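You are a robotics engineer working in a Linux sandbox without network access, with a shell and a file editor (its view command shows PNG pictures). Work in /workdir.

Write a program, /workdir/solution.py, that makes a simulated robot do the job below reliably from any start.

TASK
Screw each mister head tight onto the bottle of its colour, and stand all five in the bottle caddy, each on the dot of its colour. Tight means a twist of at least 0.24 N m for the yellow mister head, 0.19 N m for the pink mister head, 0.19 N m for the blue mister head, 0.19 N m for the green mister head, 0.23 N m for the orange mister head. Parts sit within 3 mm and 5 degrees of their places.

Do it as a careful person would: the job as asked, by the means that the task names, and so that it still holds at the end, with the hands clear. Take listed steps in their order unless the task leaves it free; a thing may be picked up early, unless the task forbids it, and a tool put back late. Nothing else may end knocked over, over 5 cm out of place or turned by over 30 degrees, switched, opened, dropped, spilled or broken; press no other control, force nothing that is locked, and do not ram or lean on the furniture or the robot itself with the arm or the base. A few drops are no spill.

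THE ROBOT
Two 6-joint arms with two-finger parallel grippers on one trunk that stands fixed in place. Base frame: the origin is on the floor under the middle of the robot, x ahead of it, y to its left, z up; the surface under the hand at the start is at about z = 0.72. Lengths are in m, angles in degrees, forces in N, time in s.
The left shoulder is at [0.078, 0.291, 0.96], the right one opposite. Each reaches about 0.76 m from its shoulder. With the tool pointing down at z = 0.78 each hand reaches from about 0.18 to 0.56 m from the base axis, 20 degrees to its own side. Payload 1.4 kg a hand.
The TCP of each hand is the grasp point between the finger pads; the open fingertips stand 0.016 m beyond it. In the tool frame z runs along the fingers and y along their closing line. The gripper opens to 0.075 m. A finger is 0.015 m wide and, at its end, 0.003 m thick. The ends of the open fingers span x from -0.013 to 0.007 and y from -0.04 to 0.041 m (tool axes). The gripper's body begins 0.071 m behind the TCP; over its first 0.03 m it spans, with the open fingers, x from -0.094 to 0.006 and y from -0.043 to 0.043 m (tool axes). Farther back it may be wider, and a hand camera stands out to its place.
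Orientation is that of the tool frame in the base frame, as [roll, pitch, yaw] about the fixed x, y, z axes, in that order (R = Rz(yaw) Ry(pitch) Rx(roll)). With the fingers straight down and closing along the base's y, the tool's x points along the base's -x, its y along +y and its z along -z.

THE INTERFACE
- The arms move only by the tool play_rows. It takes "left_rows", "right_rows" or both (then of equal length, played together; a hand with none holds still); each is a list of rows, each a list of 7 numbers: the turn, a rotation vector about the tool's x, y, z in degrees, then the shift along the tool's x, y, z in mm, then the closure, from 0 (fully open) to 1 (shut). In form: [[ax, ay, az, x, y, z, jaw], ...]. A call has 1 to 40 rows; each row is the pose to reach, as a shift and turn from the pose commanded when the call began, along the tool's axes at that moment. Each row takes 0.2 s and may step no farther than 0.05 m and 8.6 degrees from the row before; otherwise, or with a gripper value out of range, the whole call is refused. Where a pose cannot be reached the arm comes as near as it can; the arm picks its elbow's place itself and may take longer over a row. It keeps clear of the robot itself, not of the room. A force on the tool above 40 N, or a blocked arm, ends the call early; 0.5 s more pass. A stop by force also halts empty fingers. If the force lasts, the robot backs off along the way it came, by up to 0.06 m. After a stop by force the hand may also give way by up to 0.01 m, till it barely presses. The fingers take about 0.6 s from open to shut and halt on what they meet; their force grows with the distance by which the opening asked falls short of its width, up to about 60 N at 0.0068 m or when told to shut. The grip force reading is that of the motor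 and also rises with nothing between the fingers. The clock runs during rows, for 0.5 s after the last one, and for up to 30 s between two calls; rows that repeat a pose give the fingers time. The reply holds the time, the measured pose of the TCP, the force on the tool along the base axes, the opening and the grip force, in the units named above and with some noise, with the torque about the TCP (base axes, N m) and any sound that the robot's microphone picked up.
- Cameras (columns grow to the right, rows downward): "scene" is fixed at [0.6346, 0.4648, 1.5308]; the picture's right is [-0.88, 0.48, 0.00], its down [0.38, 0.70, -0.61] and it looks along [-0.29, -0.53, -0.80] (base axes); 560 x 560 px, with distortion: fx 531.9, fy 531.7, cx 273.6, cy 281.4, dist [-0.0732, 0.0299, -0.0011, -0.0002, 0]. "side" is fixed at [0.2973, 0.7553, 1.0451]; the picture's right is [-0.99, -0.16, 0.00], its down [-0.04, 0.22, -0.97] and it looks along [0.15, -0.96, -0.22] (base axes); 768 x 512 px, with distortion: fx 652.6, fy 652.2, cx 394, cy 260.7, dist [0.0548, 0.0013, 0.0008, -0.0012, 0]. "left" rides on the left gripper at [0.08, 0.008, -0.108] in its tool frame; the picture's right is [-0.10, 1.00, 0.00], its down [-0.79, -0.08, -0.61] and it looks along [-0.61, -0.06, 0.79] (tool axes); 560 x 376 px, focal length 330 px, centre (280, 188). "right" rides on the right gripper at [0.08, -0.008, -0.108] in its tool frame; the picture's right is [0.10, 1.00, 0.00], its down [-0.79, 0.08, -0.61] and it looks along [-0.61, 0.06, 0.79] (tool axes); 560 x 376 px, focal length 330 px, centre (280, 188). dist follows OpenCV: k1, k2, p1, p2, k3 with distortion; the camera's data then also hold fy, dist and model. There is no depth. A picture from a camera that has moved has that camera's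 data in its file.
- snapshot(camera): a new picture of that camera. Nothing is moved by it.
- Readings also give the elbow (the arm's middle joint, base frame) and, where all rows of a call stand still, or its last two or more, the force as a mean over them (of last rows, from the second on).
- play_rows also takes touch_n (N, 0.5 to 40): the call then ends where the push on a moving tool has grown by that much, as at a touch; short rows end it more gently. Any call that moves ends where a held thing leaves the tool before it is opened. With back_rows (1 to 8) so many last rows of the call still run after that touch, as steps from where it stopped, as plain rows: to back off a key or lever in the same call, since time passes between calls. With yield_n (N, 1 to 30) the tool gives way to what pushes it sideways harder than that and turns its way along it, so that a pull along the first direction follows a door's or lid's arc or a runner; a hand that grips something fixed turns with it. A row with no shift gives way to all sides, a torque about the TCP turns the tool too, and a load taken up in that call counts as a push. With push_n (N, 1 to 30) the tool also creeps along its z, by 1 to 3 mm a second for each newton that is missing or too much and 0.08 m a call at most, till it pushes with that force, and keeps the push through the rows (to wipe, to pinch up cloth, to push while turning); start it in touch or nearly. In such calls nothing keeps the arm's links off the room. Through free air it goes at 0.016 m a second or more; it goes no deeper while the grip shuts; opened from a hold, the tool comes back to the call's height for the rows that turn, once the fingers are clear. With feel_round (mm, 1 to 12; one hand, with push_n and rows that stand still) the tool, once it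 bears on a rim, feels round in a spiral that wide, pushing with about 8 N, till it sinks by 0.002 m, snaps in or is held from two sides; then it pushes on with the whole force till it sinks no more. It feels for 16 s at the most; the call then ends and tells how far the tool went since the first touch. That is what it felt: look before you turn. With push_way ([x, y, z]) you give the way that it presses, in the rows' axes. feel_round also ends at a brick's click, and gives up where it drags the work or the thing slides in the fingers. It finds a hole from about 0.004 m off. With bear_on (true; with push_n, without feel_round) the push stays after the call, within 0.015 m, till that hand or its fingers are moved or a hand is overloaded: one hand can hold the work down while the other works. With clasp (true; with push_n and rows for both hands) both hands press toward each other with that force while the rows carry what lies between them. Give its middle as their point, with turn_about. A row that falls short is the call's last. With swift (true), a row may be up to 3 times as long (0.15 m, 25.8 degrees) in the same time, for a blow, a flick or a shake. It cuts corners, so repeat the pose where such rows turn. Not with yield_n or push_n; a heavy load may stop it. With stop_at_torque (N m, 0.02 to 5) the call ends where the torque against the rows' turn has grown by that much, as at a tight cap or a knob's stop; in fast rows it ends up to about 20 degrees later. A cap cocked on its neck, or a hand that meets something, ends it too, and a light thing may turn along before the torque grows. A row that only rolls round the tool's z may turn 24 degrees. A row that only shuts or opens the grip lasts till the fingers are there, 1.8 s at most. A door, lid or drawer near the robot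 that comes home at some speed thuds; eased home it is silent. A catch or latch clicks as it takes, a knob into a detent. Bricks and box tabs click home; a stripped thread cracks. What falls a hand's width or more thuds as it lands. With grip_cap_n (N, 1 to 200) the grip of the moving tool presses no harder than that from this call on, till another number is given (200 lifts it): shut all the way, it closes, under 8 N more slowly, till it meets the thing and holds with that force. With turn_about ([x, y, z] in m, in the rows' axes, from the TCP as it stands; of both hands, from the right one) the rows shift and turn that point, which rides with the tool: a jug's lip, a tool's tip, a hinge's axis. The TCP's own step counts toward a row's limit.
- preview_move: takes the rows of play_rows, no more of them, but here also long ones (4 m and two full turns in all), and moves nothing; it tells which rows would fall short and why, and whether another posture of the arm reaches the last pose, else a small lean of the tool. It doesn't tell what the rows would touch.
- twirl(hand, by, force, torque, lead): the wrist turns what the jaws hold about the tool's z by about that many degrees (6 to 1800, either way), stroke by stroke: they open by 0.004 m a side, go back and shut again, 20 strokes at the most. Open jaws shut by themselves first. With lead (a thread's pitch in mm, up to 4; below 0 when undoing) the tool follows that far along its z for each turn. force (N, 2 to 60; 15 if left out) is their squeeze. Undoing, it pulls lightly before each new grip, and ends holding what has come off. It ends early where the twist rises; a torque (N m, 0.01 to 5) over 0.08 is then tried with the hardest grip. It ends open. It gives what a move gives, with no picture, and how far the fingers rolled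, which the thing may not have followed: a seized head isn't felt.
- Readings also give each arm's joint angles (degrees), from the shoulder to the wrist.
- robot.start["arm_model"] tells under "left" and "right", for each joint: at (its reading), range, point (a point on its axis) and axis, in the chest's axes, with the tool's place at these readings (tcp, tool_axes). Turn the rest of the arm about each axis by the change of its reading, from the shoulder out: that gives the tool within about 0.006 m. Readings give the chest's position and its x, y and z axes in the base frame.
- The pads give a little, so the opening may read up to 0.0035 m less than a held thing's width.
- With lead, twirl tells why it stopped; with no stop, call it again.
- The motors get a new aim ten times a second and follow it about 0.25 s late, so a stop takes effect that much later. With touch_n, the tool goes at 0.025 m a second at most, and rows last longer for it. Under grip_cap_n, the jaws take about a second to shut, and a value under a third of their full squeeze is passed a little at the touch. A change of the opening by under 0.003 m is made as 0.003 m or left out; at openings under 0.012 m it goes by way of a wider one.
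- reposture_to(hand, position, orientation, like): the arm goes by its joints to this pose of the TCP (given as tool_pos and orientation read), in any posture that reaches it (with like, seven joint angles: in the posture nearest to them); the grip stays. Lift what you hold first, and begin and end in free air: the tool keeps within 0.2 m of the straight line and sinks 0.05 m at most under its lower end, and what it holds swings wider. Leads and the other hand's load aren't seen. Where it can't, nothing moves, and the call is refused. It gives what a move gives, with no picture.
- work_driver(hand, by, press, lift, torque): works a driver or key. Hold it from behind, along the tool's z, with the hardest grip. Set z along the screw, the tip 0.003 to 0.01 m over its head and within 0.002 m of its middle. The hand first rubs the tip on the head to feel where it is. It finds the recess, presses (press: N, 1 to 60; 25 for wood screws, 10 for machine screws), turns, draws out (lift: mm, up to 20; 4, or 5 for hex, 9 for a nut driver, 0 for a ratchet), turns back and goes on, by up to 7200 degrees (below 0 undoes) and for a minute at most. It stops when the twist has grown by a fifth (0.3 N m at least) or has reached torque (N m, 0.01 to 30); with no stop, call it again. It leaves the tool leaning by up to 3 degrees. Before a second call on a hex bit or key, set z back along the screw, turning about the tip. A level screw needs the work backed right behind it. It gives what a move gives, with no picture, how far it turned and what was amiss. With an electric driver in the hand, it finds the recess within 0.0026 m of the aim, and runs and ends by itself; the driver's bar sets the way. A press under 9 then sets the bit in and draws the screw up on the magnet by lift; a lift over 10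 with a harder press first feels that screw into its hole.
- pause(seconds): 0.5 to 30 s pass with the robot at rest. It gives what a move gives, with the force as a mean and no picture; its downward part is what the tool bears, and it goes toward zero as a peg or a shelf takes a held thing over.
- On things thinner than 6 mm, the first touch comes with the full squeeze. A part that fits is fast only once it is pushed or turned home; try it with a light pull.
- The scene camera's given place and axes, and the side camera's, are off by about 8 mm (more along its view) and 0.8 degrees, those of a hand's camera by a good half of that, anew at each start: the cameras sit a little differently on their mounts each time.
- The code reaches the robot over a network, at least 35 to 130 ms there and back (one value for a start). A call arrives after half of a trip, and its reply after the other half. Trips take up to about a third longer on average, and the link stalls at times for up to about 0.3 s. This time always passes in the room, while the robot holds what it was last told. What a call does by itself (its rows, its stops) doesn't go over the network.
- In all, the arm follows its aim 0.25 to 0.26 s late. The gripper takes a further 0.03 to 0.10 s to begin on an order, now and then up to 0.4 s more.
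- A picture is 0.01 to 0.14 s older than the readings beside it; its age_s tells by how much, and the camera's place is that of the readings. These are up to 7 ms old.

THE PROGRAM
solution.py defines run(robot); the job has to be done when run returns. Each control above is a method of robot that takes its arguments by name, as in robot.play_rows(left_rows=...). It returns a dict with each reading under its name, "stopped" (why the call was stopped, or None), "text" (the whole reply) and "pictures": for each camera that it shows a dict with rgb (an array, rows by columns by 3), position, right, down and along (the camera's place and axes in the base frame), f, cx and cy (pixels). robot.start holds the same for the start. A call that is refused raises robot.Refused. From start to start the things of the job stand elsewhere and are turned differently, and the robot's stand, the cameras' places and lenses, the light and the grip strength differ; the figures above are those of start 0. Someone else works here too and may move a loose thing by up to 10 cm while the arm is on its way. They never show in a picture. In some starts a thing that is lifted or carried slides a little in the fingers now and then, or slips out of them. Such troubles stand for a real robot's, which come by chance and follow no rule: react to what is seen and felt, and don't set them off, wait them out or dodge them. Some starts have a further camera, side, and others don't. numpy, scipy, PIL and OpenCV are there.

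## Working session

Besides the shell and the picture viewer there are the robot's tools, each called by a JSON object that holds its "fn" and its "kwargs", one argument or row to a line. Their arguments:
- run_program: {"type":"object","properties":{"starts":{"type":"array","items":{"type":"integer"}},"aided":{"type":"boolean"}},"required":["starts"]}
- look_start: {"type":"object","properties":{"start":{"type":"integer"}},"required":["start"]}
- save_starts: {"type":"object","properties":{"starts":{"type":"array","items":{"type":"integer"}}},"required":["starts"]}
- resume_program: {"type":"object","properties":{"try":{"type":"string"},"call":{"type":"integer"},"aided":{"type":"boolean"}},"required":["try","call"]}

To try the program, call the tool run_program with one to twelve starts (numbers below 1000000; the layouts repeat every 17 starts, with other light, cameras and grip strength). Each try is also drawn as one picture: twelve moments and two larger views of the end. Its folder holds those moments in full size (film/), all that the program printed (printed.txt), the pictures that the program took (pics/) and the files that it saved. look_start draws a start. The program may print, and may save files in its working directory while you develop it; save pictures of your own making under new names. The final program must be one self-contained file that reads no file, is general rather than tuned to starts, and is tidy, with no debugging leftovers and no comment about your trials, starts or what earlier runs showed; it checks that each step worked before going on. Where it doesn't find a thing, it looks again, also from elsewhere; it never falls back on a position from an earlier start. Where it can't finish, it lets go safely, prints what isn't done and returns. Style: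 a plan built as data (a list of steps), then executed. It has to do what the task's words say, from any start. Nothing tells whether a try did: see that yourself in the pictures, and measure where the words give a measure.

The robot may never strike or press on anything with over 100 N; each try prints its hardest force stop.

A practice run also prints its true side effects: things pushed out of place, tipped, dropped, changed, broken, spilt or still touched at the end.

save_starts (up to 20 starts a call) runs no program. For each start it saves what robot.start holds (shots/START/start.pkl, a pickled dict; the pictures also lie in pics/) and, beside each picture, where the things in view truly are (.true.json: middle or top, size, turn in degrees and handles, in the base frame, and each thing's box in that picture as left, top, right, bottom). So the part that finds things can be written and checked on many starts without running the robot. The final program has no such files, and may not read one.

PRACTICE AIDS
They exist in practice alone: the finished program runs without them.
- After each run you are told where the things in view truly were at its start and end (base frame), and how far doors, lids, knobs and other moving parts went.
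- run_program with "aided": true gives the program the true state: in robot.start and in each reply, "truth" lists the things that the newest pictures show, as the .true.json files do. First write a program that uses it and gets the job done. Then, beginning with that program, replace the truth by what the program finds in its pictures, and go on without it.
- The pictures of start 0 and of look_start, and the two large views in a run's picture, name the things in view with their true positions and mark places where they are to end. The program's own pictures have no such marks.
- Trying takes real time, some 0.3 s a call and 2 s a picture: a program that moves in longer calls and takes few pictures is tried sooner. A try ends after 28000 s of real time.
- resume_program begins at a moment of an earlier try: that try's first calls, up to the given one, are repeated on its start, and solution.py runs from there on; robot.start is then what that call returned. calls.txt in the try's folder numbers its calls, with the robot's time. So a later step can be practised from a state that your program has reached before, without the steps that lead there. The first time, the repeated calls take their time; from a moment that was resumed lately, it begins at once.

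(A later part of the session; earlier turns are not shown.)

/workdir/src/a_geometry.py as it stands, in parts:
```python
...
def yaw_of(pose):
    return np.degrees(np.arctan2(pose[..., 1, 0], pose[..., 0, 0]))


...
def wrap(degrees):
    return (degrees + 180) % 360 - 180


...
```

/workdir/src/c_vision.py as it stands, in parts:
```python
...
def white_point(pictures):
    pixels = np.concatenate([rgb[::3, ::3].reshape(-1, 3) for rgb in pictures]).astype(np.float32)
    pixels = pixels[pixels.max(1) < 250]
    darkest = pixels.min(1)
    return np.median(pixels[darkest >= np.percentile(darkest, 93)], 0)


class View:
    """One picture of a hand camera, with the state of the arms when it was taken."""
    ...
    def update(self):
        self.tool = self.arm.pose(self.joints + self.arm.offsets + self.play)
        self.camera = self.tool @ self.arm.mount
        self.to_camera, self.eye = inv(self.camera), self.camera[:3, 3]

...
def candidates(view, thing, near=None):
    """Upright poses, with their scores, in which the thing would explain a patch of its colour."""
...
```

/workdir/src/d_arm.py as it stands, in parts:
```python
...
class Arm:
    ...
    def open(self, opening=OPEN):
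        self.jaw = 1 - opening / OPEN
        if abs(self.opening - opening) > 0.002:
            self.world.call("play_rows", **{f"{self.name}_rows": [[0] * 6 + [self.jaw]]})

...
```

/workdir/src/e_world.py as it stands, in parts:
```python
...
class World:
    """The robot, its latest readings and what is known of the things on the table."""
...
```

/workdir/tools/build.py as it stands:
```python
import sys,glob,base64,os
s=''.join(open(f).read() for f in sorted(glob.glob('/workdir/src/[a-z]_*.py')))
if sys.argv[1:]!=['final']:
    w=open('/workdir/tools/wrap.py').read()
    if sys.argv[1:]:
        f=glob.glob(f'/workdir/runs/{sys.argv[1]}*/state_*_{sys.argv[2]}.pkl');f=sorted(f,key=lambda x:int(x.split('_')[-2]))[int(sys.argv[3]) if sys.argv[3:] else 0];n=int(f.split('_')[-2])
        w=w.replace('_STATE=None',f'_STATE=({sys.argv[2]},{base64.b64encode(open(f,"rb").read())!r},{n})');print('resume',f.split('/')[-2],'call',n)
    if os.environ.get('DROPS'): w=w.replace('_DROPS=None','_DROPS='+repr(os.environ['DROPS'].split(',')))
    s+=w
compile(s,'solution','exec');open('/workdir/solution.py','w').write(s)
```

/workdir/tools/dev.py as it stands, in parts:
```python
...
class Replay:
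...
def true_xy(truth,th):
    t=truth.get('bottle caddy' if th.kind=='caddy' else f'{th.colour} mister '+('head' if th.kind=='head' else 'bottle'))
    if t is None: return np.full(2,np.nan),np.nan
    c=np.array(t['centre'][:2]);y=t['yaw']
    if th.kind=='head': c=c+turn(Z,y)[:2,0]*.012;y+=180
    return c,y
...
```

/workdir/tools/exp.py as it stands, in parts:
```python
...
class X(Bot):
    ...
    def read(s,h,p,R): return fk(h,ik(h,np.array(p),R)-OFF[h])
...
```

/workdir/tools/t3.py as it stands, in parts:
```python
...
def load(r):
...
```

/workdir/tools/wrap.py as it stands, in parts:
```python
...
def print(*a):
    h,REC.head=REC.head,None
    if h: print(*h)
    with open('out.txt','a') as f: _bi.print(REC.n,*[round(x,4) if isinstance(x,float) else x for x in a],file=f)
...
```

View /workdir/out/sv_404.png

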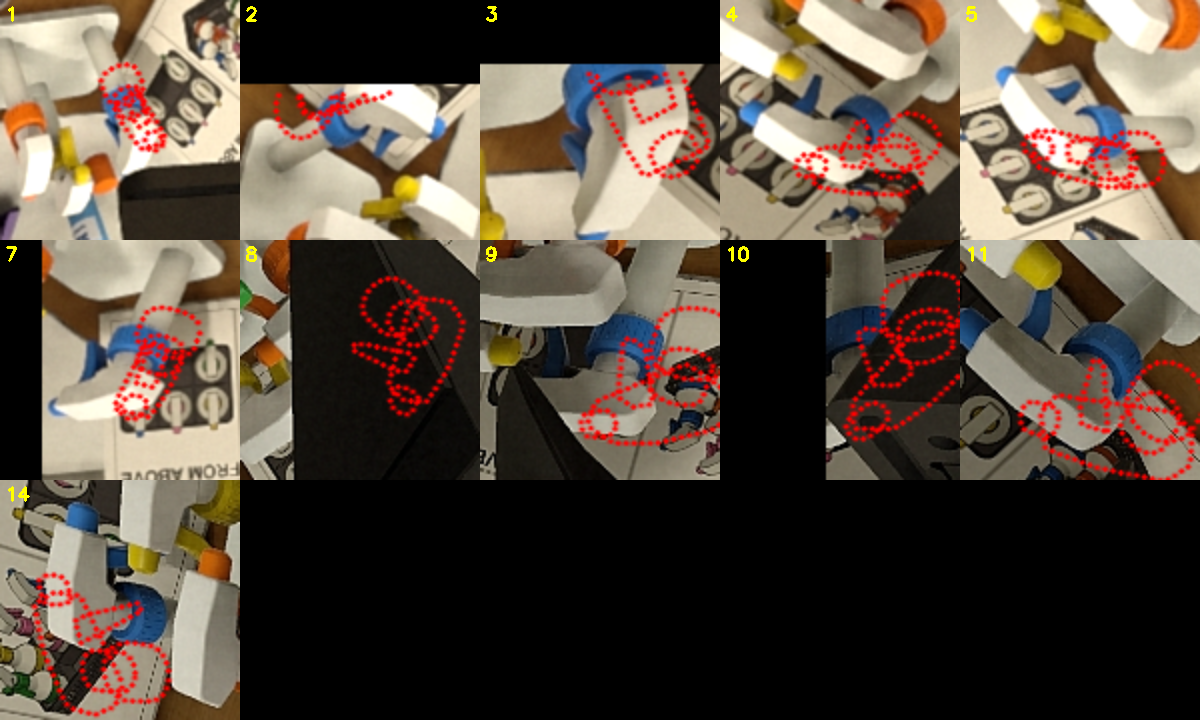

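```bash
cd /workdir && cat > /tmp/sv3.py <<'E'
exec(open('/workdir/tools/dev.py').read())
# collect candidates of the first scan from recorded runs
out={}
for d in sorted(glob.glob('/workdir/runs/01[6-9]*')+glob.glob('/workdir/runs/02*'))[int(sys.argv[1])::2]:
    run=os.path.basename(d)
    try: rp=Replay(run);w=World(rp)
    except Exception as e: print(run,'skip',e);continue
    views=[]
    for nm,k,r in rp.rec[:32]:
        if nm=='snapshot':
            a=w.left if k['camera']=='left' else w.right
            views.append(View(a,r['pictures'][k['camera']],a.other));rp.truth.update({t['name']:t for t in r.get('truth') or []})
        else: w.reply=r
    if len(views)<12 or not rp.truth: print(run,'few',len(views));continue
    for a in w.arms: a.white=white_point([v.rgb for v in views if v.arm is a])
    for th in w.lost:
        out[run,th.key]=([[c for c in candidates(v,th)] for v in views],true_xy(rp.truth,th))
pickle.dump(out,open(f'/tmp/cands{sys.argv[1]}.pkl','wb'));print(len(out))
E
(timeout 550 python /tmp/sv3.py 0 & timeout 550 python /tmp/sv3.py 1; wait) 2>&1 | tail
```

```text
230
230
```

```bash
cd /workdir && cat > /tmp/sv4.py <<'E'
exec(open('/workdir/tools/dev.py').read())
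D={**pickle.load(open('/tmp/cands0.pkl','rb')),**pickle.load(open('/tmp/cands1.pkl','rb'))}
def old(cs):
    found=[c for v in cs for c in v if c[0]>.5]
    scores, poses = (np.array(column) for column in zip(*found))
    agree = norm(poses[:, None, :2, 3] - poses[:, :2, 3], axis=2) < 0.04
    agree &= abs(wrap(yaw_of(poses)[:, None] - yaw_of(poses))) < 40
    return poses[(agree @ (scores - 0.45) ** 2 + 0.1 * scores).argmax()]
def mk(win,perview,pw=2,k=.1):
  def new(cs):
    found=[(*c,i) for i,v in enumerate(cs) for c in v if c[0]>.5]
    scores, poses, vi = (np.array(column) for column in zip(*found))
    agree = norm(poses[:, None, :2, 3] - poses[:, :2, 3], axis=2) < 0.04
    agree &= abs(wrap(yaw_of(poses)[:, None] - yaw_of(poses))) < win
    w=(scores-.45)**pw
    if perview==1: w=w/(agree&(vi[:,None]==vi)).sum(1)
    if perview==2: w=w*np.array([s==scores[vi==i].max() for s,i in zip(scores,vi)])
    return poses[(agree @ w + k * scores).argmax()]
  return new
for name,f in [('old',old)]+[(f'{w} {p} {pw} {k}',mk(w,p,pw,k)) for w in (12,20,30) for p in (0,1,2) for pw in (1,2) for k in (.1,)]:
    E=[];bad=[]
    for (run,key),(cs,(xy,yaw)) in D.items():
        if np.isnan(yaw): continue
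        try: p=f(cs)
        except ValueError: bad.append((run[-3:],key,'none'));continue
        e=(norm(p[:2,3]-xy)*1000,abs(wrap(yaw_of(p)-yaw)) if key[0]=='head' else 0);E.append(e)
        if e[0]>50 or e[1]>20: bad.append((run[-3:],key[1],int(e[0]),int(e[1])))
    print(name,len(E),np.percentile(E,[50,95,100],axis=0).T.round(0).tolist(),bad)
E
timeout 300 python /tmp/sv4.py
```

```text
old 460 [[14.0, 40.0, 73.0], [0.0, 11.0, 35.0]] [('103', 'yellow', 51, 13), ('103', 'blue', 35, 23), ('107', 'yellow', 29, 21), ('111', 'pink', 61, 0), ('111', 'orange', 71, 0), ('111', 'pink', 60, 0), ('111', 'orange', 72, 0), ('202', 'pink', 11, 26), ('301', 'blue', 12, 34), ('303', 'orange', 56, 0), ('307', 'yellow', 51, 5), ('403', 'blue', 17, 34), ('110', 'yellow', 24, 23), ('116', 'blue', 20, 31), ('205', 'blue', 31, 30), ('402', 'yellow', 57, 0), ('402', 'orange', 59, 0), ('402', 'orange', 61, 3), ('404', 'blue', 35, 34), ('408', 'pink', 24, 22)]
12 0 1 0.1 460 [[13.0, 36.0, 62.0], [0.0, 7.0, 171.0]] [('111', 'pink', 61, 0), ('111', 'pink', 60, 0), ('303', 'orange', 56, 0), ('307', 'yellow', 51, 5), ('401', 'yellow', 15, 171), ('402', 'yellow', 57, 0), ('402', 'orange', 59, 0), ('402', 'orange', 61, 3)]
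12 0 2 0.1 460 [[13.0, 39.0, 73.0], [0.0, 7.0, 179.0]] [('111', 'pink', 61, 0), ('111', 'orange', 71, 0), ('111', 'pink', 60, 0), ('111', 'orange', 72, 0), ('303', 'orange', 56, 0), ('307', 'yellow', 51, 5), ('401', 'yellow', 15, 171), ('112', 'yellow', 17, 179), ('402', 'yellow', 57, 0), ('402', 'orange', 59, 0), ('402', 'orange', 61, 3)]
12 1 1 0.1 460 [[14.0, 40.0, 62.0], [0.0, 7.0, 11.0]] [('111', 'pink', 61, 0), ('111', 'pink', 60, 0), ('303', 'orange', 56, 0), ('307', 'yellow', 51, 5), ('402', 'yellow', 57, 0), ('402', 'orange', 59, 0), ('402', 'orange', 61, 3)]
12 1 2 0.1 460 [[14.0, 40.0, 73.0], [0.0, 6.0, 171.0]] [('111', 'pink', 61, 0), ('111', 'orange', 71, 0), ('111', 'pink', 60, 0), ('111', 'orange', 72, 0), ('303', 'orange', 56, 0), ('307', 'yellow', 51, 5), ('401', 'yellow', 15, 171), ('402', 'yellow', 57, 0), ('402', 'orange', 59, 0), ('402', 'orange', 61, 3)]
12 2 1 0.1 460 [[13.0, 39.0, 62.0], [0.0, 7.0, 11.0]] [('111', 'pink', 61, 0), ('111', 'pink', 60, 0), ('303', 'orange', 56, 0), ('307', 'yellow', 51, 5), ('402', 'yellow', 57, 0), ('402', 'orange', 59, 0), ('402', 'orange', 61, 3)]
12 2 2 0.1 460 [[14.0, 40.0, 73.0], [0.0, 6.0, 171.0]] [('111', 'pink', 61, 0), ('111', 'orange', 71, 0), ('111', 'pink', 60, 0), ('111', 'orange', 72, 0), ('303', 'orange', 56, 0), ('307', 'yellow', 51, 5), ('401', 'yellow', 15, 171), ('402', 'yellow', 57, 0), ('402', 'orange', 59, 0), ('402', 'orange', 61, 3)]
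20 0 1 0.1 460 [[14.0, 37.0, 62.0], [0.0, 8.0, 17.0]] [('103', 'yellow', 51, 13), ('111', 'pink', 61, 0), ('111', 'pink', 60, 0), ('303', 'orange', 56, 0), ('307', 'yellow', 51, 5), ('402', 'yellow', 57, 0), ('402', 'orange', 59, 0), ('402', 'orange', 61, 3)]
20 0 2 0.1 460 [[14.0, 39.0, 73.0], [0.0, 7.0, 17.0]] [('103', 'yellow', 51, 13), ('111', 'pink', 61, 0), ('111', 'orange', 71, 0), ('111', 'pink', 60, 0), ('111', 'orange', 72, 0), ('303', 'orange', 56, 0), ('307', 'yellow', 51, 5), ('402', 'yellow', 57, 0), ('402', 'orange', 59, 0), ('402', 'orange', 61, 3)]
20 1 1 0.1 460 [[14.0, 39.0, 62.0], [0.0, 7.0, 17.0]] [('103', 'yellow', 51, 13), ('111', 'pink', 61, 0), ('111', 'pink', 60, 0), ('303', 'orange', 56, 0), ('307', 'yellow', 51, 5), ('402', 'yellow', 57, 0), ('402', 'orange', 59, 0), ('402', 'orange', 61, 3)]
20 1 2 0.1 460 [[14.0, 40.0, 73.0], [0.0, 7.0, 17.0]] [('103', 'yellow', 51, 13), ('111', 'pink', 61, 0), ('111', 'orange', 71, 0), ('111', 'pink', 60, 0), ('111', 'orange', 72, 0), ('303', 'orange', 56, 0), ('307', 'yellow', 51, 5), ('402', 'yellow', 57, 0), ('402', 'orange', 59, 0), ('402', 'orange', 61, 3)]
20 2 1 0.1 460 [[14.0, 39.0, 62.0], [0.0, 8.0, 17.0]] [('103', 'yellow', 51, 13), ('111', 'pink', 61, 0), ('111', 'pink', 60, 0), ('303', 'orange', 56, 0), ('307', 'yellow', 51, 5), ('402', 'yellow', 57, 0), ('402', 'orange', 59, 0), ('402', 'orange', 61, 3)]
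20 2 2 0.1 460 [[14.0, 40.0, 73.0], [0.0, 7.0, 17.0]] [('103', 'yellow', 51, 13), ('111', 'pink', 61, 0), ('111', 'orange', 71, 0), ('111', 'pink', 60, 0), ('111', 'orange', 72, 0), ('303', 'orange', 56, 0), ('307', 'yellow', 51, 5), ('402', 'yellow', 57, 0), ('402', 'orange', 59, 0), ('402', 'orange', 61, 3)]
30 0 1 0.1 460 [[14.0, 37.0, 62.0], [0.0, 11.0, 27.0]] [('103', 'yellow', 51, 13), ('111', 'pink', 61, 0), ('117', 'pink', 15, 26), ('111', 'pink', 60, 0), ('202', 'pink', 11, 26), ('204', 'pink', 31, 22), ('303', 'orange', 56, 0), ('307', 'yellow', 51, 5), ('403', 'blue', 26, 27), ('116', 'blue', 5, 23), ('402', 'yellow', 57, 0), ('402', 'orange', 59, 0), ('402', 'orange', 61, 3), ('408', 'pink', 24, 22)]
30 0 2 0.1 460 [[14.0, 39.0, 73.0], [0.0, 11.0, 27.0]] [('103', 'yellow', 51, 13), ('111', 'pink', 61, 0), ('111', 'orange', 71, 0), ('117', 'pink', 15, 26), ('111', 'pink', 60, 0), ('111', 'orange', 72, 0), ('202', 'pink', 11, 26), ('204', 'pink', 31, 22), ('303', 'orange', 56, 0), ('307', 'yellow', 51, 5), ('403', 'blue', 26, 27), ('116', 'blue', 5, 23), ('402', 'yellow', 57, 0), ('402', 'orange', 59, 0), ('402', 'orange', 61, 3), ('408', 'pink', 24, 22)]
30 1 1 0.1 460 [[14.0, 39.0, 62.0], [0.0, 11.0, 27.0]] [('103', 'yellow', 51, 13), ('111', 'pink', 61, 0), ('117', 'pink', 15, 26), ('111', 'pink', 60, 0), ('202', 'pink', 11, 26), ('204', 'pink', 31, 22), ('303', 'orange', 56, 0), ('307', 'yellow', 51, 5), ('403', 'blue', 26, 27), ('116', 'blue', 5, 23), ('402', 'yellow', 57, 0), ('402', 'orange', 59, 0), ('402', 'orange', 61, 3), ('408', 'pink', 24, 22)]
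30 1 2 0.1 460 [[14.0, 40.0, 73.0], [0.0, 11.0, 26.0]] [('103', 'yellow', 51, 13), ('111', 'pink', 61, 0), ('111', 'orange', 71, 0), ('117', 'pink', 15, 26), ('111', 'pink', 60, 0), ('111', 'orange', 72, 0), ('202', 'pink', 11, 26), ('204', 'pink', 31, 22), ('303', 'orange', 56, 0), ('307', 'yellow', 51, 5), ('116', 'blue', 5, 23), ('402', 'yellow', 57, 0), ('402', 'orange', 59, 0), ('402', 'orange', 61, 3), ('408', 'pink', 24, 22)]
30 2 1 0.1 460 [[14.0, 40.0, 62.0], [0.0, 10.0, 25.0]] [('103', 'yellow', 51, 13), ('111', 'pink', 61, 0), ('111', 'pink', 60, 0), ('303', 'blue', 22, 25), ('303', 'orange', 56, 0), ('307', 'yellow', 51, 5), ('116', 'blue', 5, 23), ('201', 'blue', 13, 25), ('402', 'yellow', 57, 0), ('402', 'orange', 59, 0), ('402', 'orange', 61, 3)]
30 2 2 0.1 460 [[14.0, 41.0, 73.0], [0.0, 10.0, 25.0]] [('103', 'yellow', 51, 13), ('111', 'pink', 61, 0), ('111', 'orange', 71, 0), ('111', 'pink', 60, 0), ('111', 'orange', 72, 0), ('303', 'blue', 22, 25), ('303', 'orange', 56, 0), ('307', 'yellow', 51, 5), ('116', 'blue', 5, 23), ('201', 'blue', 13, 25), ('402', 'yellow', 57, 0), ('402', 'orange', 59, 0), ('402', 'orange', 61, 3)]
```

```bash
cd /workdir && timeout 400 python tools/fake3.py 0 12 2>&1 | tail -4; python tools/build.py && python - <<'E'
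import re
s=open('/workdir/solution.py').read();print(re.findall(r'_DROPS=\S+|_STATE=\S{0,10}',s))
E
```

```text
     bL20/0:0.1 hR0/0:0.1 mR*0/0:0.0 mL10/0:0.1 
     bL0/0:0.0 hR30/-25:0.2 mR*0/0:0.0 mR*0/0:0.2 
     bL0/0:0.0 hR0/0:0.1 mR*0/0:0.0 mL0/0:0.0 
     bL0/0:0.0 hR10/0:0.1 mR*0/0:0.0 mR*0/0:0.1
['_STATE=None', '_DROPS=None']
```

{"fn": "run_program", "kwargs": {
  "starts": [501,502,503,504,505,506,507,508,509,510,511,512]
}}

```text
start 501: the program ran to its end; ended at 952 s after 598 calls; force stops 0; side effects: none; picture: runs/021_start501/film.png
truly, at the start (base frame, m): bottle caddy middle [0.389, 0.04, 0.74], turned -87.0 degrees; yellow mister bottle middle [0.342, 0.258, 0.766], turned -99.0 degrees; pink mister bottle middle [0.524, 0.118, 0.766], turned -87.0 degrees; blue mister bottle middle [0.26, 0.233, 0.766], turned -71.0 degrees; green mister bottle middle [0.507, 0.232, 0.766], turned -115.0 degrees; orange mister bottle middle [0.422, 0.225, 0.766], turned -92.0 degrees; yellow mister head middle [0.505, -0.178, 0.794], turned -91.0 degrees; pink mister head middle [0.38, -0.128, 0.794], turned 89.0 degrees; blue mister head middle [0.548, -0.132, 0.794], turned 89.0 degrees; green mister head middle [0.421, -0.176, 0.794], turned -91.0 degrees; orange mister head middle [0.464, -0.13, 0.794], turned 89.0 degrees; battery pack middle [0.418, 0.407, 0.736], turned -90.0 degrees; drip stand middle [0.464, -0.154, 0.768], turned -91.0 degrees; battery cover middle [0.414, 0.498, 0.727], turned -90.0 degrees; blue arcade button middle [0.483, 0.445, 0.734], turned -90.0 degrees; red arcade button middle [0.483, 0.509, 0.734], turned -90.0 degrees
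truly, at the end (base frame, m): bottle caddy middle [0.389, 0.04, 0.74], turned -87.0 degrees; yellow mister bottle middle [0.419, 0.108, 0.77], turned -118.0 degrees; pink mister bottle middle [0.424, 0.041, 0.77], turned -126.0 degrees; blue mister bottle middle [0.427, -0.026, 0.77], turned -15.0 degrees; green mister bottle middle [0.351, 0.107, 0.77], turned -141.0 degrees; orange mister bottle middle [0.36, -0.03, 0.77], turned -156.0 degrees; yellow mister head middle [0.425, 0.119, 0.795], turned -120.0 degrees; pink mister head middle [0.435, 0.035, 0.795], turned 150.0 degrees; blue mister head middle [0.436, -0.035, 0.795], turned 135.0 degrees; green mister head middle [0.339, 0.11, 0.795], turned -15.0 degrees; orange mister head middle [0.366, -0.041, 0.795], turned 120.0 degrees; battery pack middle [0.418, 0.407, 0.736], turned -90.0 degrees; battery cover middle [0.414, 0.498, 0.727], turned -90.0 degrees; blue arcade button middle [0.483, 0.445, 0.734], turned -90.0 degrees; screen cloth middle [0.501, -0.467, 0.741], its own corners [[0.494, -0.351, 0.721], [0.483, -0.453, 0.721], [0.431, -0.604, 0.721], [0.548, -0.413, 0.747]], 26% lying open; red arcade button middle [0.483, 0.509, 0.734], turned -90.0 degrees

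start 502: the program ran to its end; ended at 828 s after 512 calls; force stops 0; side effects: none; picture: runs/021_start502/film.png
truly, at the start (base frame, m): bottle caddy middle [0.407, 0.036, 0.74], turned -79.0 degrees; yellow mister bottle middle [0.343, 0.239, 0.766], turned -95.0 degrees; pink mister bottle middle [0.567, 0.146, 0.766], turned -79.0 degrees; blue mister bottle middle [0.257, 0.222, 0.766], turned -77.0 degrees; green mister bottle middle [0.573, 0.235, 0.766], turned -107.0 degrees; orange mister bottle middle [0.427, 0.243, 0.766], turned -96.0 degrees; yellow mister head middle [0.426, -0.182, 0.794], turned -86.0 degrees; pink mister head middle [0.297, -0.143, 0.794], turned 94.0 degrees; blue mister head middle [0.465, -0.132, 0.794], turned 94.0 degrees; green mister head middle [0.342, -0.187, 0.794], turned -86.0 degrees; orange mister head middle [0.381, -0.138, 0.794], turned 94.0 degrees; screen cloth middle [0.501, -0.467, 0.741], its own corners [[0.494, -0.351, 0.721], [0.483, -0.453, 0.721], [0.431, -0.604, 0.721], [0.548, -0.413, 0.747]], 26% lying open; drip stand middle [0.383, -0.161, 0.768], turned -86.0 degrees; battery pack middle [0.418, 0.407, 0.736], turned -90.0 degrees; white arcade button middle [0.513, 0.385, 0.734], turned -90.0 degrees; screen spray middle [0.653, -0.45, 0.771], turned -90.0 degrees
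truly, at the end (base frame, m): bottle caddy middle [0.407, 0.036, 0.74], turned -79.0 degrees; yellow mister bottle middle [0.428, 0.11, 0.77], turned -10.0 degrees; pink mister bottle middle [0.44, 0.043, 0.77], turned -108.0 degrees; blue mister bottle middle [0.452, -0.024, 0.77], turned -8.0 degrees; green mister bottle middle [0.362, 0.098, 0.77], turned -3.0 degrees; orange mister bottle middle [0.387, -0.038, 0.77], turned -175.0 degrees; yellow mister head middle [0.434, 0.121, 0.795], turned -120.0 degrees; pink mister head middle [0.451, 0.037, 0.795], turned 151.0 degrees; blue mister head middle [0.463, -0.03, 0.795], turned 151.0 degrees; green mister head middle [0.353, 0.107, 0.795], turned -44.0 degrees; orange mister head middle [0.396, -0.047, 0.795], turned 136.0 degrees; battery pack middle [0.418, 0.407, 0.736], turned -90.0 degrees; battery cover middle [0.414, 0.498, 0.727], turned -90.0 degrees; blue arcade button middle [0.483, 0.445, 0.734], turned -90.0 degrees; screen cloth middle [0.501, -0.467, 0.741], its own corners [[0.494, -0.351, 0.721], [0.483, -0.453, 0.721], [0.431, -0.604, 0.721], [0.548, -0.413, 0.747]], 26% lying open; red arcade button middle [0.483, 0.509, 0.734], turned -90.0 degrees

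start 503: the program ran to its end; ended at 1203 s after 675 calls; force stops 0; side effects: none; picture: runs/021_start503/film.png
truly, at the start (base frame, m): bottle caddy middle [0.39, 0.041, 0.74], turned -79.0 degrees; yellow mister bottle middle [0.342, 0.258, 0.766], turned -99.0 degrees; pink mister bottle middle [0.559, 0.175, 0.766], turned -117.0 degrees; blue mister bottle middle [0.263, 0.212, 0.766], turned -107.0 degrees; green mister bottle middle [0.524, 0.26, 0.766], turned -94.0 degrees; orange mister bottle middle [0.443, 0.221, 0.766], turned -104.0 degrees; yellow mister head middle [0.531, -0.194, 0.794], turned -95.0 degrees; pink mister head middle [0.409, -0.136, 0.794], turned 85.0 degrees; blue mister head middle [0.577, -0.151, 0.794], turned 85.0 degrees; green mister head middle [0.447, -0.187, 0.794], turned -95.0 degrees; orange mister head middle [0.493, -0.144, 0.794], turned 85.0 degrees; screen cloth middle [0.501, -0.467, 0.741], its own corners [[0.494, -0.351, 0.721], [0.483, -0.453, 0.721], [0.431, -0.604, 0.721], [0.548, -0.413, 0.747]], 26% lying open; battery pack middle [0.418, 0.407, 0.736], turned -90.0 degrees; drip stand middle [0.491, -0.167, 0.768], turned -95.0 degrees; white arcade button middle [0.513, 0.385, 0.734], turned -90.0 degrees; blue arcade button middle [0.483, 0.445, 0.734], turned -90.0 degrees
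truly, at the end (base frame, m): bottle caddy middle [0.39, 0.041, 0.74], turned -79.0 degrees; yellow mister bottle middle [0.411, 0.115, 0.77], turned 167.0 degrees; pink mister bottle middle [0.424, 0.048, 0.77], turned -171.0 degrees; blue mister bottle middle [0.436, -0.019, 0.77], turned 9.0 degrees; green mister bottle middle [0.258, 0.002, 0.766], turned -167.0 degrees; orange mister bottle middle [0.37, -0.033, 0.77], turned -137.0 degrees; yellow mister head middle [0.417, 0.126, 0.795], turned -120.0 degrees; pink mister head middle [0.435, 0.042, 0.795], turned 151.0 degrees; blue mister head middle [0.447, -0.025, 0.795], turned 150.0 degrees; green mister head middle [0.469, -0.155, 0.79], turned 3.0 degrees; orange mister head middle [0.379, -0.042, 0.795], turned 135.0 degrees; battery pack middle [0.418, 0.407, 0.736], turned -90.0 degrees; battery cover middle [0.414, 0.498, 0.727], turned -90.0 degrees; blue arcade button middle [0.483, 0.445, 0.734], turned -90.0 degrees; screen cloth middle [0.501, -0.467, 0.741], its own corners [[0.494, -0.351, 0.721], [0.483, -0.453, 0.721], [0.431, -0.604, 0.721], [0.548, -0.413, 0.747]], 26% lying open; red arcade button middle [0.483, 0.509, 0.734], turned -90.0 degrees

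start 504: the program ran to its end; ended at 879 s after 537 calls; force stops 0; side effects: none; picture: runs/021_start504/film.png
truly, at the start (base frame, m): bottle caddy middle [0.429, 0.047, 0.74], turned -84.0 degrees; yellow mister bottle middle [0.342, 0.258, 0.766], turned -99.0 degrees; pink mister bottle middle [0.573, 0.234, 0.766], turned -82.0 degrees; blue mister bottle middle [0.253, 0.242, 0.766], turned -88.0 degrees; green mister bottle middle [0.488, 0.254, 0.766], turned -97.0 degrees; orange mister bottle middle [0.414, 0.208, 0.766], turned -81.0 degrees; yellow mister head middle [0.446, -0.192, 0.794], turned -99.0 degrees; pink mister head middle [0.328, -0.127, 0.794], turned 81.0 degrees; blue mister head middle [0.494, -0.152, 0.794], turned 81.0 degrees; green mister head middle [0.363, -0.179, 0.794], turned -99.0 degrees; orange mister head middle [0.411, -0.139, 0.794], turned 81.0 degrees; battery pack middle [0.418, 0.407, 0.736], turned -90.0 degrees; battery cover middle [0.414, 0.498, 0.727], turned -90.0 degrees; blue arcade button middle [0.483, 0.445, 0.734], turned -90.0 degrees; screen cloth middle [0.501, -0.467, 0.741], its own corners [[0.494, -0.351, 0.721], [0.483, -0.453, 0.721], [0.431, -0.604, 0.721], [0.548, -0.413, 0.747]], 26% lying open; red arcade button middle [0.483, 0.509, 0.734], turned -90.0 degrees
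truly, at the end (base frame, m): bottle caddy middle [0.429, 0.047, 0.74], turned -84.0 degrees; yellow mister bottle middle [0.455, 0.119, 0.77], turned 61.0 degrees; pink mister bottle middle [0.462, 0.05, 0.77], turned -131.0 degrees; blue mister bottle middle [0.471, -0.017, 0.77], turned -34.0 degrees; green mister bottle middle [0.387, 0.111, 0.77], turned -96.0 degrees; orange mister bottle middle [0.404, -0.026, 0.77], turned -175.0 degrees; yellow mister head middle [0.462, 0.13, 0.795], turned -120.0 degrees; pink mister head middle [0.474, 0.047, 0.795], turned 165.0 degrees; blue mister head middle [0.48, -0.026, 0.795], turned 135.0 degrees; green mister head middle [0.375, 0.112, 0.795], turned 0.0 degrees; orange mister head middle [0.41, -0.036, 0.795], turned 120.0 degrees; battery pack middle [0.418, 0.407, 0.736], turned -90.0 degrees; battery cover middle [0.414, 0.498, 0.727], turned -90.0 degrees; blue arcade button middle [0.483, 0.445, 0.734], turned -90.0 degrees; screen cloth middle [0.501, -0.467, 0.741], its own corners [[0.494, -0.351, 0.721], [0.483, -0.453, 0.721], [0.431, -0.604, 0.721], [0.548, -0.413, 0.747]], 26% lying open; red arcade button middle [0.483, 0.509, 0.734], turned -90.0 degrees

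start 505: the program ran to its end; ended at 888 s after 527 calls; force stops 0; side effects: none; picture: runs/021_start505/film.png
truly, at the start (base frame, m): bottle caddy middle [0.406, 0.053, 0.74], turned -88.0 degrees; yellow mister bottle middle [0.34, 0.254, 0.766], turned -88.0 degrees; pink mister bottle middle [0.576, 0.226, 0.766], turned -69.0 degrees; blue mister bottle middle [0.263, 0.205, 0.766], turned -97.0 degrees; green mister bottle middle [0.488, 0.251, 0.766], turned -97.0 degrees; orange mister bottle middle [0.414, 0.208, 0.766], turned -81.0 degrees; yellow mister head middle [0.469, -0.175, 0.794], turned -83.0 degrees; pink mister head middle [0.338, -0.145, 0.794], turned 97.0 degrees; blue mister head middle [0.504, -0.124, 0.794], turned 97.0 degrees; green mister head middle [0.385, -0.186, 0.794], turned -83.0 degrees; orange mister head middle [0.421, -0.134, 0.794], turned 97.0 degrees; battery pack middle [0.418, 0.407, 0.736], turned -90.0 degrees; white arcade button middle [0.513, 0.385, 0.734], turned -90.0 degrees; screen cloth middle [0.501, -0.467, 0.741], its own corners [[0.494, -0.351, 0.721], [0.483, -0.453, 0.721], [0.431, -0.604, 0.721], [0.548, -0.413, 0.747]], 26% lying open; blue arcade button middle [0.483, 0.445, 0.734], turned -90.0 degrees; white arcade button middle [0.578, 0.385, 0.734], turned -90.0 degrees
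truly, at the end (base frame, m): bottle caddy middle [0.406, 0.053, 0.74], turned -88.0 degrees; yellow mister bottle middle [0.438, 0.122, 0.77], turned -23.0 degrees; pink mister bottle middle [0.44, 0.054, 0.77], turned -135.0 degrees; blue mister bottle middle [0.442, -0.015, 0.77], turned -27.0 degrees; green mister bottle middle [0.369, 0.12, 0.77], turned 51.0 degrees; orange mister bottle middle [0.374, -0.017, 0.77], turned -148.0 degrees; yellow mister head middle [0.445, 0.133, 0.795], turned -120.0 degrees; pink mister head middle [0.451, 0.047, 0.795], turned 151.0 degrees; blue mister head middle [0.453, -0.021, 0.795], turned 151.0 degrees; green mister head middle [0.357, 0.123, 0.795], turned -15.0 degrees; orange mister head middle [0.38, -0.028, 0.795], turned 120.0 degrees; battery pack middle [0.418, 0.407, 0.736], turned -90.0 degrees; blue arcade button middle [0.483, 0.445, 0.734], turned -90.0 degrees; screen cloth middle [0.501, -0.467, 0.741], its own corners [[0.494, -0.351, 0.721], [0.483, -0.453, 0.721], [0.431, -0.604, 0.721], [0.548, -0.413, 0.747]], 26% lying open; white arcade button middle [0.513, 0.385, 0.734], turned -90.0 degrees; drip stand middle [0.424, -0.157, 0.768], turned -83.0 degrees

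start 506: the program ran to its end; ended at 868 s after 535 calls; force stops 0; side effects: none; picture: runs/021_start506/film.png
truly, at the start (base frame, m): bottle caddy middle [0.387, 0.037, 0.74], turned -92.0 degrees; yellow mister bottle middle [0.342, 0.258, 0.766], turned -99.0 degrees; pink mister bottle middle [0.558, 0.131, 0.766], turned -93.0 degrees; blue mister bottle middle [0.265, 0.23, 0.766], turned -84.0 degrees; green mister bottle middle [0.538, 0.238, 0.766], turned -76.0 degrees; orange mister bottle middle [0.447, 0.239, 0.766], turned -92.0 degrees; yellow mister head middle [0.525, -0.194, 0.794], turned -83.0 degrees; pink mister head middle [0.394, -0.164, 0.794], turned 97.0 degrees; blue mister head middle [0.56, -0.143, 0.794], turned 97.0 degrees; green mister head middle [0.441, -0.205, 0.794], turned -83.0 degrees; orange mister head middle [0.477, -0.154, 0.794], turned 97.0 degrees; battery cover middle [0.414, 0.498, 0.727], turned -90.0 degrees; battery pack middle [0.418, 0.407, 0.736], turned -90.0 degrees; blue arcade button middle [0.483, 0.445, 0.734], turned -90.0 degrees; red arcade button middle [0.483, 0.509, 0.734], turned -90.0 degrees; screen cloth middle [0.501, -0.467, 0.741], its own corners [[0.494, -0.351, 0.721], [0.483, -0.453, 0.721], [0.431, -0.604, 0.721], [0.548, -0.413, 0.747]], 26% lying open
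truly, at the end (base frame, m): bottle caddy middle [0.387, 0.037, 0.74], turned -92.0 degrees; yellow mister bottle middle [0.424, 0.104, 0.77], turned -118.0 degrees; pink mister bottle middle [0.422, 0.035, 0.77], turned -161.0 degrees; blue mister bottle middle [0.419, -0.031, 0.77], turned -45.0 degrees; green mister bottle middle [0.356, 0.106, 0.77], turned 14.0 degrees; orange mister bottle middle [0.352, -0.031, 0.77], turned -143.0 degrees; yellow mister head middle [0.427, 0.116, 0.795], turned -105.0 degrees; pink mister head middle [0.433, 0.029, 0.795], turned 150.0 degrees; blue mister head middle [0.428, -0.04, 0.795], turned 135.0 degrees; green mister head middle [0.349, 0.117, 0.795], turned -61.0 degrees; orange mister head middle [0.343, -0.022, 0.795], turned -45.0 degrees; battery pack middle [0.418, 0.407, 0.736], turned -90.0 degrees; battery cover middle [0.414, 0.498, 0.727], turned -90.0 degrees; blue arcade button middle [0.483, 0.445, 0.734], turned -90.0 degrees; screen cloth middle [0.501, -0.467, 0.741], its own corners [[0.494, -0.351, 0.721], [0.483, -0.453, 0.721], [0.431, -0.604, 0.721], [0.548, -0.413, 0.747]], 26% lying open; red arcade button middle [0.483, 0.509, 0.734], turned -90.0 degrees

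start 507: the program ran to its end; ended at 1044 s after 590 calls; force stops 0; side effects: none; picture: runs/021_start507/film.png
truly, at the start (base frame, m): bottle caddy middle [0.396, 0.038, 0.74], turned -86.0 degrees; yellow mister bottle middle [0.342, 0.258, 0.766], turned -99.0 degrees; pink mister bottle middle [0.55, 0.111, 0.766], turned -77.0 degrees; blue mister bottle middle [0.25, 0.224, 0.766], turned -86.0 degrees; green mister bottle middle [0.497, 0.264, 0.766], turned -121.0 degrees; orange mister bottle middle [0.412, 0.234, 0.766], turned -90.0 degrees; yellow mister head middle [0.48, -0.195, 0.794], turned -95.0 degrees; pink mister head middle [0.359, -0.138, 0.794], turned 85.0 degrees; blue mister head middle [0.526, -0.151, 0.794], turned 85.0 degrees; green mister head middle [0.397, -0.188, 0.794], turned -95.0 degrees; orange mister head middle [0.442, -0.145, 0.794], turned 85.0 degrees; screen cloth middle [0.501, -0.467, 0.741], its own corners [[0.494, -0.351, 0.721], [0.483, -0.453, 0.721], [0.431, -0.604, 0.721], [0.548, -0.413, 0.747]], 26% lying open; drip stand middle [0.441, -0.168, 0.768], turned -95.0 degrees; battery pack middle [0.418, 0.407, 0.736], turned -90.0 degrees; white arcade button middle [0.513, 0.385, 0.734], turned -90.0 degrees; mister leaflet middle [0.714, 0.011, 0.853], turned -92.0 degrees
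truly, at the end (base frame, m): bottle caddy middle [0.396, 0.038, 0.74], turned -86.0 degrees; yellow mister bottle middle [0.425, 0.109, 0.77], turned 64.0 degrees; pink mister bottle middle [0.43, 0.041, 0.77], turned -110.0 degrees; blue mister bottle middle [0.437, -0.026, 0.77], turned -31.0 degrees; green mister bottle middle [0.357, 0.102, 0.77], turned -168.0 degrees; orange mister bottle middle [0.367, -0.032, 0.77], turned 68.0 degrees; yellow mister head middle [0.428, 0.121, 0.795], turned -104.0 degrees; pink mister head middle [0.441, 0.034, 0.795], turned 151.0 degrees; blue mister head middle [0.448, -0.032, 0.795], turned 150.0 degrees; green mister head middle [0.345, 0.106, 0.795], turned -15.0 degrees; orange mister head middle [0.354, -0.032, 0.795], turned 0.0 degrees; battery pack middle [0.418, 0.407, 0.736], turned -90.0 degrees; battery cover middle [0.414, 0.498, 0.727], turned -90.0 degrees; blue arcade button middle [0.483, 0.445, 0.734], turned -90.0 degrees; screen cloth middle [0.501, -0.467, 0.741], its own corners [[0.494, -0.351, 0.721], [0.483, -0.453, 0.721], [0.431, -0.604, 0.721], [0.548, -0.413, 0.747]], 26% lying open; red arcade button middle [0.483, 0.509, 0.734], turned -90.0 degrees

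start 508: the program ran to its end; ended at 854 s after 498 calls; force stops 0; side effects: none; picture: runs/021_start508/film.png
truly, at the start (base frame, m): bottle caddy middle [0.44, 0.032, 0.74], turned -91.0 degrees; yellow mister bottle middle [0.342, 0.258, 0.766], turned -99.0 degrees; pink mister bottle middle [0.558, 0.142, 0.766], turned -95.0 degrees; blue mister bottle middle [0.264, 0.264, 0.766], turned -83.0 degrees; green mister bottle middle [0.543, 0.226, 0.766], turned -89.0 degrees; orange mister bottle middle [0.436, 0.206, 0.766], turned -87.0 degrees; yellow mister head middle [0.429, -0.189, 0.794], turned -86.0 degrees; pink mister head middle [0.301, -0.15, 0.794], turned 94.0 degrees; blue mister head middle [0.468, -0.139, 0.794], turned 94.0 degrees; green mister head middle [0.346, -0.194, 0.794], turned -86.0 degrees; orange mister head middle [0.385, -0.145, 0.794], turned 94.0 degrees; drip stand middle [0.386, -0.168, 0.768], turned -86.0 degrees; battery pack middle [0.418, 0.407, 0.736], turned -90.0 degrees; battery cover middle [0.414, 0.498, 0.727], turned -90.0 degrees; blue arcade button middle [0.483, 0.445, 0.734], turned -90.0 degrees; red arcade button middle [0.483, 0.509, 0.734], turned -90.0 degrees
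truly, at the end (base frame, m): bottle caddy middle [0.44, 0.032, 0.74], turned -91.0 degrees; yellow mister bottle middle [0.475, 0.099, 0.77], turned 63.0 degrees; pink mister bottle middle [0.474, 0.032, 0.77], turned -146.0 degrees; blue mister bottle middle [0.474, -0.037, 0.77], turned 137.0 degrees; green mister bottle middle [0.407, 0.1, 0.77], turned 117.0 degrees; orange mister bottle middle [0.404, -0.035, 0.77], turned 45.0 degrees; yellow mister head middle [0.478, 0.112, 0.795], turned -105.0 degrees; pink mister head middle [0.485, 0.026, 0.795], turned 150.0 degrees; blue mister head middle [0.477, -0.049, 0.795], turned 106.0 degrees; green mister head middle [0.4, 0.089, 0.795], turned 60.0 degrees; orange mister head middle [0.408, -0.048, 0.795], turned 105.0 degrees; battery pack middle [0.418, 0.407, 0.736], turned -90.0 degrees; battery cover middle [0.414, 0.498, 0.727], turned -90.0 degrees; blue arcade button middle [0.483, 0.445, 0.734], turned -90.0 degrees; red arcade button middle [0.483, 0.509, 0.734], turned -90.0 degrees; screen cloth middle [0.501, -0.467, 0.741], its own corners [[0.494, -0.351, 0.721], [0.483, -0.453, 0.721], [0.431, -0.604, 0.721], [0.548, -0.413, 0.747]], 26% lying open

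start 509: the program ran to its end; ended at 902 s after 546 calls; force stops 0; side effects: none; picture: runs/021_start509/film.png
truly, at the start (base frame, m): bottle caddy middle [0.463, 0.032, 0.74], turned -86.0 degrees; yellow mister bottle middle [0.342, 0.258, 0.766], turned -99.0 degrees; pink mister bottle middle [0.564, 0.192, 0.766], turned -88.0 degrees; blue mister bottle middle [0.258, 0.219, 0.766], turned -82.0 degrees; green mister bottle middle [0.487, 0.258, 0.766], turned -99.0 degrees; orange mister bottle middle [0.414, 0.208, 0.766], turned -81.0 degrees; yellow mister head middle [0.371, -0.185, 0.794], turned -93.0 degrees; pink mister head middle [0.247, -0.133, 0.794], turned 87.0 degrees; blue mister head middle [0.415, -0.141, 0.794], turned 87.0 degrees; green mister head middle [0.287, -0.181, 0.794], turned -93.0 degrees; orange mister head middle [0.331, -0.137, 0.794], turned 87.0 degrees; drip stand middle [0.33, -0.16, 0.768], turned -93.0 degrees; battery cover middle [0.414, 0.498, 0.727], turned -90.0 degrees; battery pack middle [0.418, 0.407, 0.736], turned -90.0 degrees; blue arcade button middle [0.483, 0.445, 0.734], turned -90.0 degrees; red arcade button middle [0.483, 0.509, 0.734], turned -90.0 degrees
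truly, at the end (base frame, m): bottle caddy middle [0.463, 0.032, 0.74], turned -86.0 degrees; yellow mister bottle middle [0.492, 0.102, 0.77], turned 15.0 degrees; pink mister bottle middle [0.497, 0.036, 0.77], turned -144.0 degrees; blue mister bottle middle [0.502, -0.033, 0.77], turned -13.0 degrees; green mister bottle middle [0.425, 0.098, 0.77], turned 154.0 degrees; orange mister bottle middle [0.433, -0.039, 0.77], turned -147.0 degrees; yellow mister head middle [0.505, 0.102, 0.795], turned -180.0 degrees; pink mister head middle [0.509, 0.033, 0.795], turned 165.0 degrees; blue mister head middle [0.513, -0.04, 0.795], turned 150.0 degrees; green mister head middle [0.419, 0.087, 0.795], turned 60.0 degrees; orange mister head middle [0.44, -0.05, 0.795], turned 120.0 degrees; battery pack middle [0.418, 0.407, 0.736], turned -90.0 degrees; battery cover middle [0.414, 0.498, 0.727], turned -90.0 degrees; blue arcade button middle [0.483, 0.445, 0.734], turned -90.0 degrees; drip stand middle [0.33, -0.16, 0.768], turned -93.0 degrees; red arcade button middle [0.483, 0.509, 0.734], turned -90.0 degrees

start 510: the program ran to its end; ended at 841 s after 520 calls; force stops 0; side effects: none; picture: runs/021_start510/film.png
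truly, at the start (base frame, m): bottle caddy middle [0.396, 0.046, 0.74], turned -99.0 degrees; yellow mister bottle middle [0.342, 0.258, 0.766], turned -99.0 degrees; pink mister bottle middle [0.544, 0.097, 0.766], turned -114.0 degrees; blue mister bottle middle [0.257, 0.256, 0.766], turned -94.0 degrees; green mister bottle middle [0.544, 0.228, 0.766], turned -100.0 degrees; orange mister bottle middle [0.428, 0.247, 0.766], turned -102.0 degrees; yellow mister head middle [0.435, -0.18, 0.794], turned -90.0 degrees; pink mister head middle [0.31, -0.132, 0.794], turned 90.0 degrees; blue mister head middle [0.478, -0.133, 0.794], turned 90.0 degrees; green mister head middle [0.351, -0.179, 0.794], turned -90.0 degrees; orange mister head middle [0.394, -0.133, 0.794], turned 90.0 degrees; drip stand middle [0.394, -0.156, 0.768], turned -90.0 degrees; battery pack middle [0.418, 0.407, 0.736], turned -90.0 degrees; battery cover middle [0.414, 0.498, 0.727], turned -90.0 degrees; blue arcade button middle [0.483, 0.445, 0.734], turned -90.0 degrees; red arcade button middle [0.483, 0.509, 0.734], turned -90.0 degrees
truly, at the end (base frame, m): bottle caddy middle [0.396, 0.046, 0.74], turned -99.0 degrees; yellow mister bottle middle [0.44, 0.108, 0.77], turned 15.0 degrees; pink mister bottle middle [0.43, 0.041, 0.77], turned -140.0 degrees; blue mister bottle middle [0.419, -0.026, 0.77], turned -41.0 degrees; green mister bottle middle [0.373, 0.12, 0.77], turned 39.0 degrees; orange mister bottle middle [0.351, -0.015, 0.77], turned 44.0 degrees; yellow mister head middle [0.447, 0.119, 0.795], turned -120.0 degrees; pink mister head middle [0.441, 0.034, 0.795], turned 150.0 degrees; blue mister head middle [0.428, -0.035, 0.795], turned 135.0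 degrees; green mister head middle [0.36, 0.123, 0.795], turned -15.0 degrees; orange mister head middle [0.339, -0.012, 0.795], turned -15.0 degrees; battery pack middle [0.418, 0.407, 0.736], turned -90.0 degrees; battery cover middle [0.414, 0.498, 0.727], turned -90.0 degrees; blue arcade button middle [0.483, 0.445, 0.734], turned -90.0 degrees; screen cloth middle [0.501, -0.467, 0.741], its own corners [[0.494, -0.351, 0.721], [0.483, -0.453, 0.721], [0.431, -0.604, 0.721], [0.548, -0.413, 0.747]], 26% lying open; red arcade button middle [0.483, 0.509, 0.734], turned -90.0 degrees

start 511: the program ran to its end; ended at 893 s after 540 calls; force stops 0; side effects: none; picture: runs/021_start511/film.png
truly, at the start (base frame, m): bottle caddy middle [0.438, 0.045, 0.74], turned -89.0 degrees; yellow mister bottle middle [0.342, 0.258, 0.766], turned -99.0 degrees; pink mister bottle middle [0.57, 0.211, 0.766], turned -99.0 degrees; blue mister bottle middle [0.263, 0.213, 0.766], turned -67.0 degrees; green mister bottle middle [0.487, 0.258, 0.766], turned -99.0 degrees; orange mister bottle middle [0.414, 0.208, 0.766], turned -81.0 degrees; yellow mister head middle [0.487, -0.189, 0.794], turned -79.0 degrees; pink mister head middle [0.354, -0.168, 0.794], turned 101.0 degrees; blue mister head middle [0.519, -0.135, 0.794], turned 101.0 degrees; green mister head middle [0.404, -0.205, 0.794], turned -79.0 degrees; orange mister head middle [0.437, -0.151, 0.794], turned 101.0 degrees; battery pack middle [0.418, 0.407, 0.736], turned -90.0 degrees; battery cover middle [0.414, 0.498, 0.727], turned -90.0 degrees; blue arcade button middle [0.483, 0.445, 0.734], turned -90.0 degrees; screen cloth middle [0.501, -0.467, 0.741], its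 own corners [[0.494, -0.351, 0.721], [0.483, -0.453, 0.721], [0.431, -0.604, 0.721], [0.548, -0.413, 0.747]], 26% lying open; red arcade button middle [0.483, 0.509, 0.734], turned -90.0 degrees
truly, at the end (base frame, m): bottle caddy middle [0.438, 0.045, 0.74], turned -89.0 degrees; yellow mister bottle middle [0.471, 0.113, 0.77], turned -120.0 degrees; pink mister bottle middle [0.473, 0.046, 0.77], turned -161.0 degrees; blue mister bottle middle [0.472, -0.023, 0.77], turned 3.0 degrees; green mister bottle middle [0.404, 0.113, 0.77], turned 122.0 degrees; orange mister bottle middle [0.405, -0.023, 0.77], turned -177.0 degrees; yellow mister head middle [0.474, 0.125, 0.795], turned -105.0 degrees; pink mister head middle [0.484, 0.039, 0.795], turned 150.0 degrees; blue mister head middle [0.483, -0.029, 0.795], turned 150.0 degrees; green mister head middle [0.398, 0.102, 0.795], turned 60.0 degrees; orange mister head middle [0.396, -0.015, 0.795], turned -45.0 degrees; battery pack middle [0.418, 0.407, 0.736], turned -90.0 degrees; battery cover middle [0.414, 0.498, 0.727], turned -90.0 degrees; blue arcade button middle [0.483, 0.445, 0.734], turned -90.0 degrees; red arcade button middle [0.483, 0.509, 0.734], turned -90.0 degrees; screen cloth middle [0.501, -0.467, 0.741], its own corners [[0.494, -0.351, 0.721], [0.483, -0.453, 0.721], [0.431, -0.604, 0.721], [0.548, -0.413, 0.747]], 26% lying open

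start 512: the program ran to its end; ended at 892 s after 539 calls; force stops 0; side effects: none; picture: runs/021_start512/film.png
truly, at the start (base frame, m): bottle caddy middle [0.381, 0.044, 0.74], turned -99.0 degrees; yellow mister bottle middle [0.342, 0.258, 0.766], turned -99.0 degrees; pink mister bottle middle [0.574, 0.098, 0.766], turned -96.0 degrees; blue mister bottle middle [0.257, 0.232, 0.766], turned -72.0 degrees; green mister bottle middle [0.548, 0.183, 0.766], turned -69.0 degrees; orange mister bottle middle [0.413, 0.207, 0.766], turned -90.0 degrees; yellow mister head middle [0.495, -0.178, 0.794], turned -80.0 degrees; pink mister head middle [0.363, -0.153, 0.794], turned 100.0 degrees; blue mister head middle [0.528, -0.125, 0.794], turned 100.0 degrees; green mister head middle [0.412, -0.192, 0.794], turned -80.0 degrees; orange mister head middle [0.446, -0.139, 0.794], turned 100.0 degrees; battery pack middle [0.418, 0.407, 0.736], turned -90.0 degrees; battery cover middle [0.414, 0.498, 0.727], turned -90.0 degrees; blue arcade button middle [0.483, 0.445, 0.734], turned -90.0 degrees; red arcade button middle [0.483, 0.509, 0.734], turned -90.0 degrees; white arcade button middle [0.513, 0.385, 0.734], turned -90.0 degrees
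truly, at the end (base frame, m): bottle caddy middle [0.381, 0.044, 0.74], turned -99.0 degrees; yellow mister bottle middle [0.426, 0.107, 0.77], turned 59.0 degrees; pink mister bottle middle [0.416, 0.039, 0.77], turned -145.0 degrees; blue mister bottle middle [0.405, -0.028, 0.77], turned -2.0 degrees; green mister bottle middle [0.359, 0.115, 0.77], turned 50.0 degrees; orange mister bottle middle [0.338, -0.019, 0.77], turned 175.0 degrees; yellow mister head middle [0.432, 0.118, 0.795], turned -120.0 degrees; pink mister head middle [0.427, 0.032, 0.795], turned 150.0 degrees; blue mister head middle [0.414, -0.037, 0.795], turned 135.0 degrees; green mister head middle [0.352, 0.126, 0.795], turned -60.0 degrees; orange mister head middle [0.329, -0.01, 0.795], turned -45.0 degrees; battery pack middle [0.418, 0.407, 0.736], turned -90.0 degrees; battery cover middle [0.414, 0.498, 0.727], turned -90.0 degrees; blue arcade button middle [0.483, 0.445, 0.734], turned -90.0 degrees; screen cloth middle [0.501, -0.467, 0.741], its own corners [[0.494, -0.351, 0.721], [0.483, -0.453, 0.721], [0.431, -0.604, 0.721], [0.548, -0.413, 0.747]], 26% lying open; red arcade button middle [0.483, 0.509, 0.734], turned -90.0 degrees
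```

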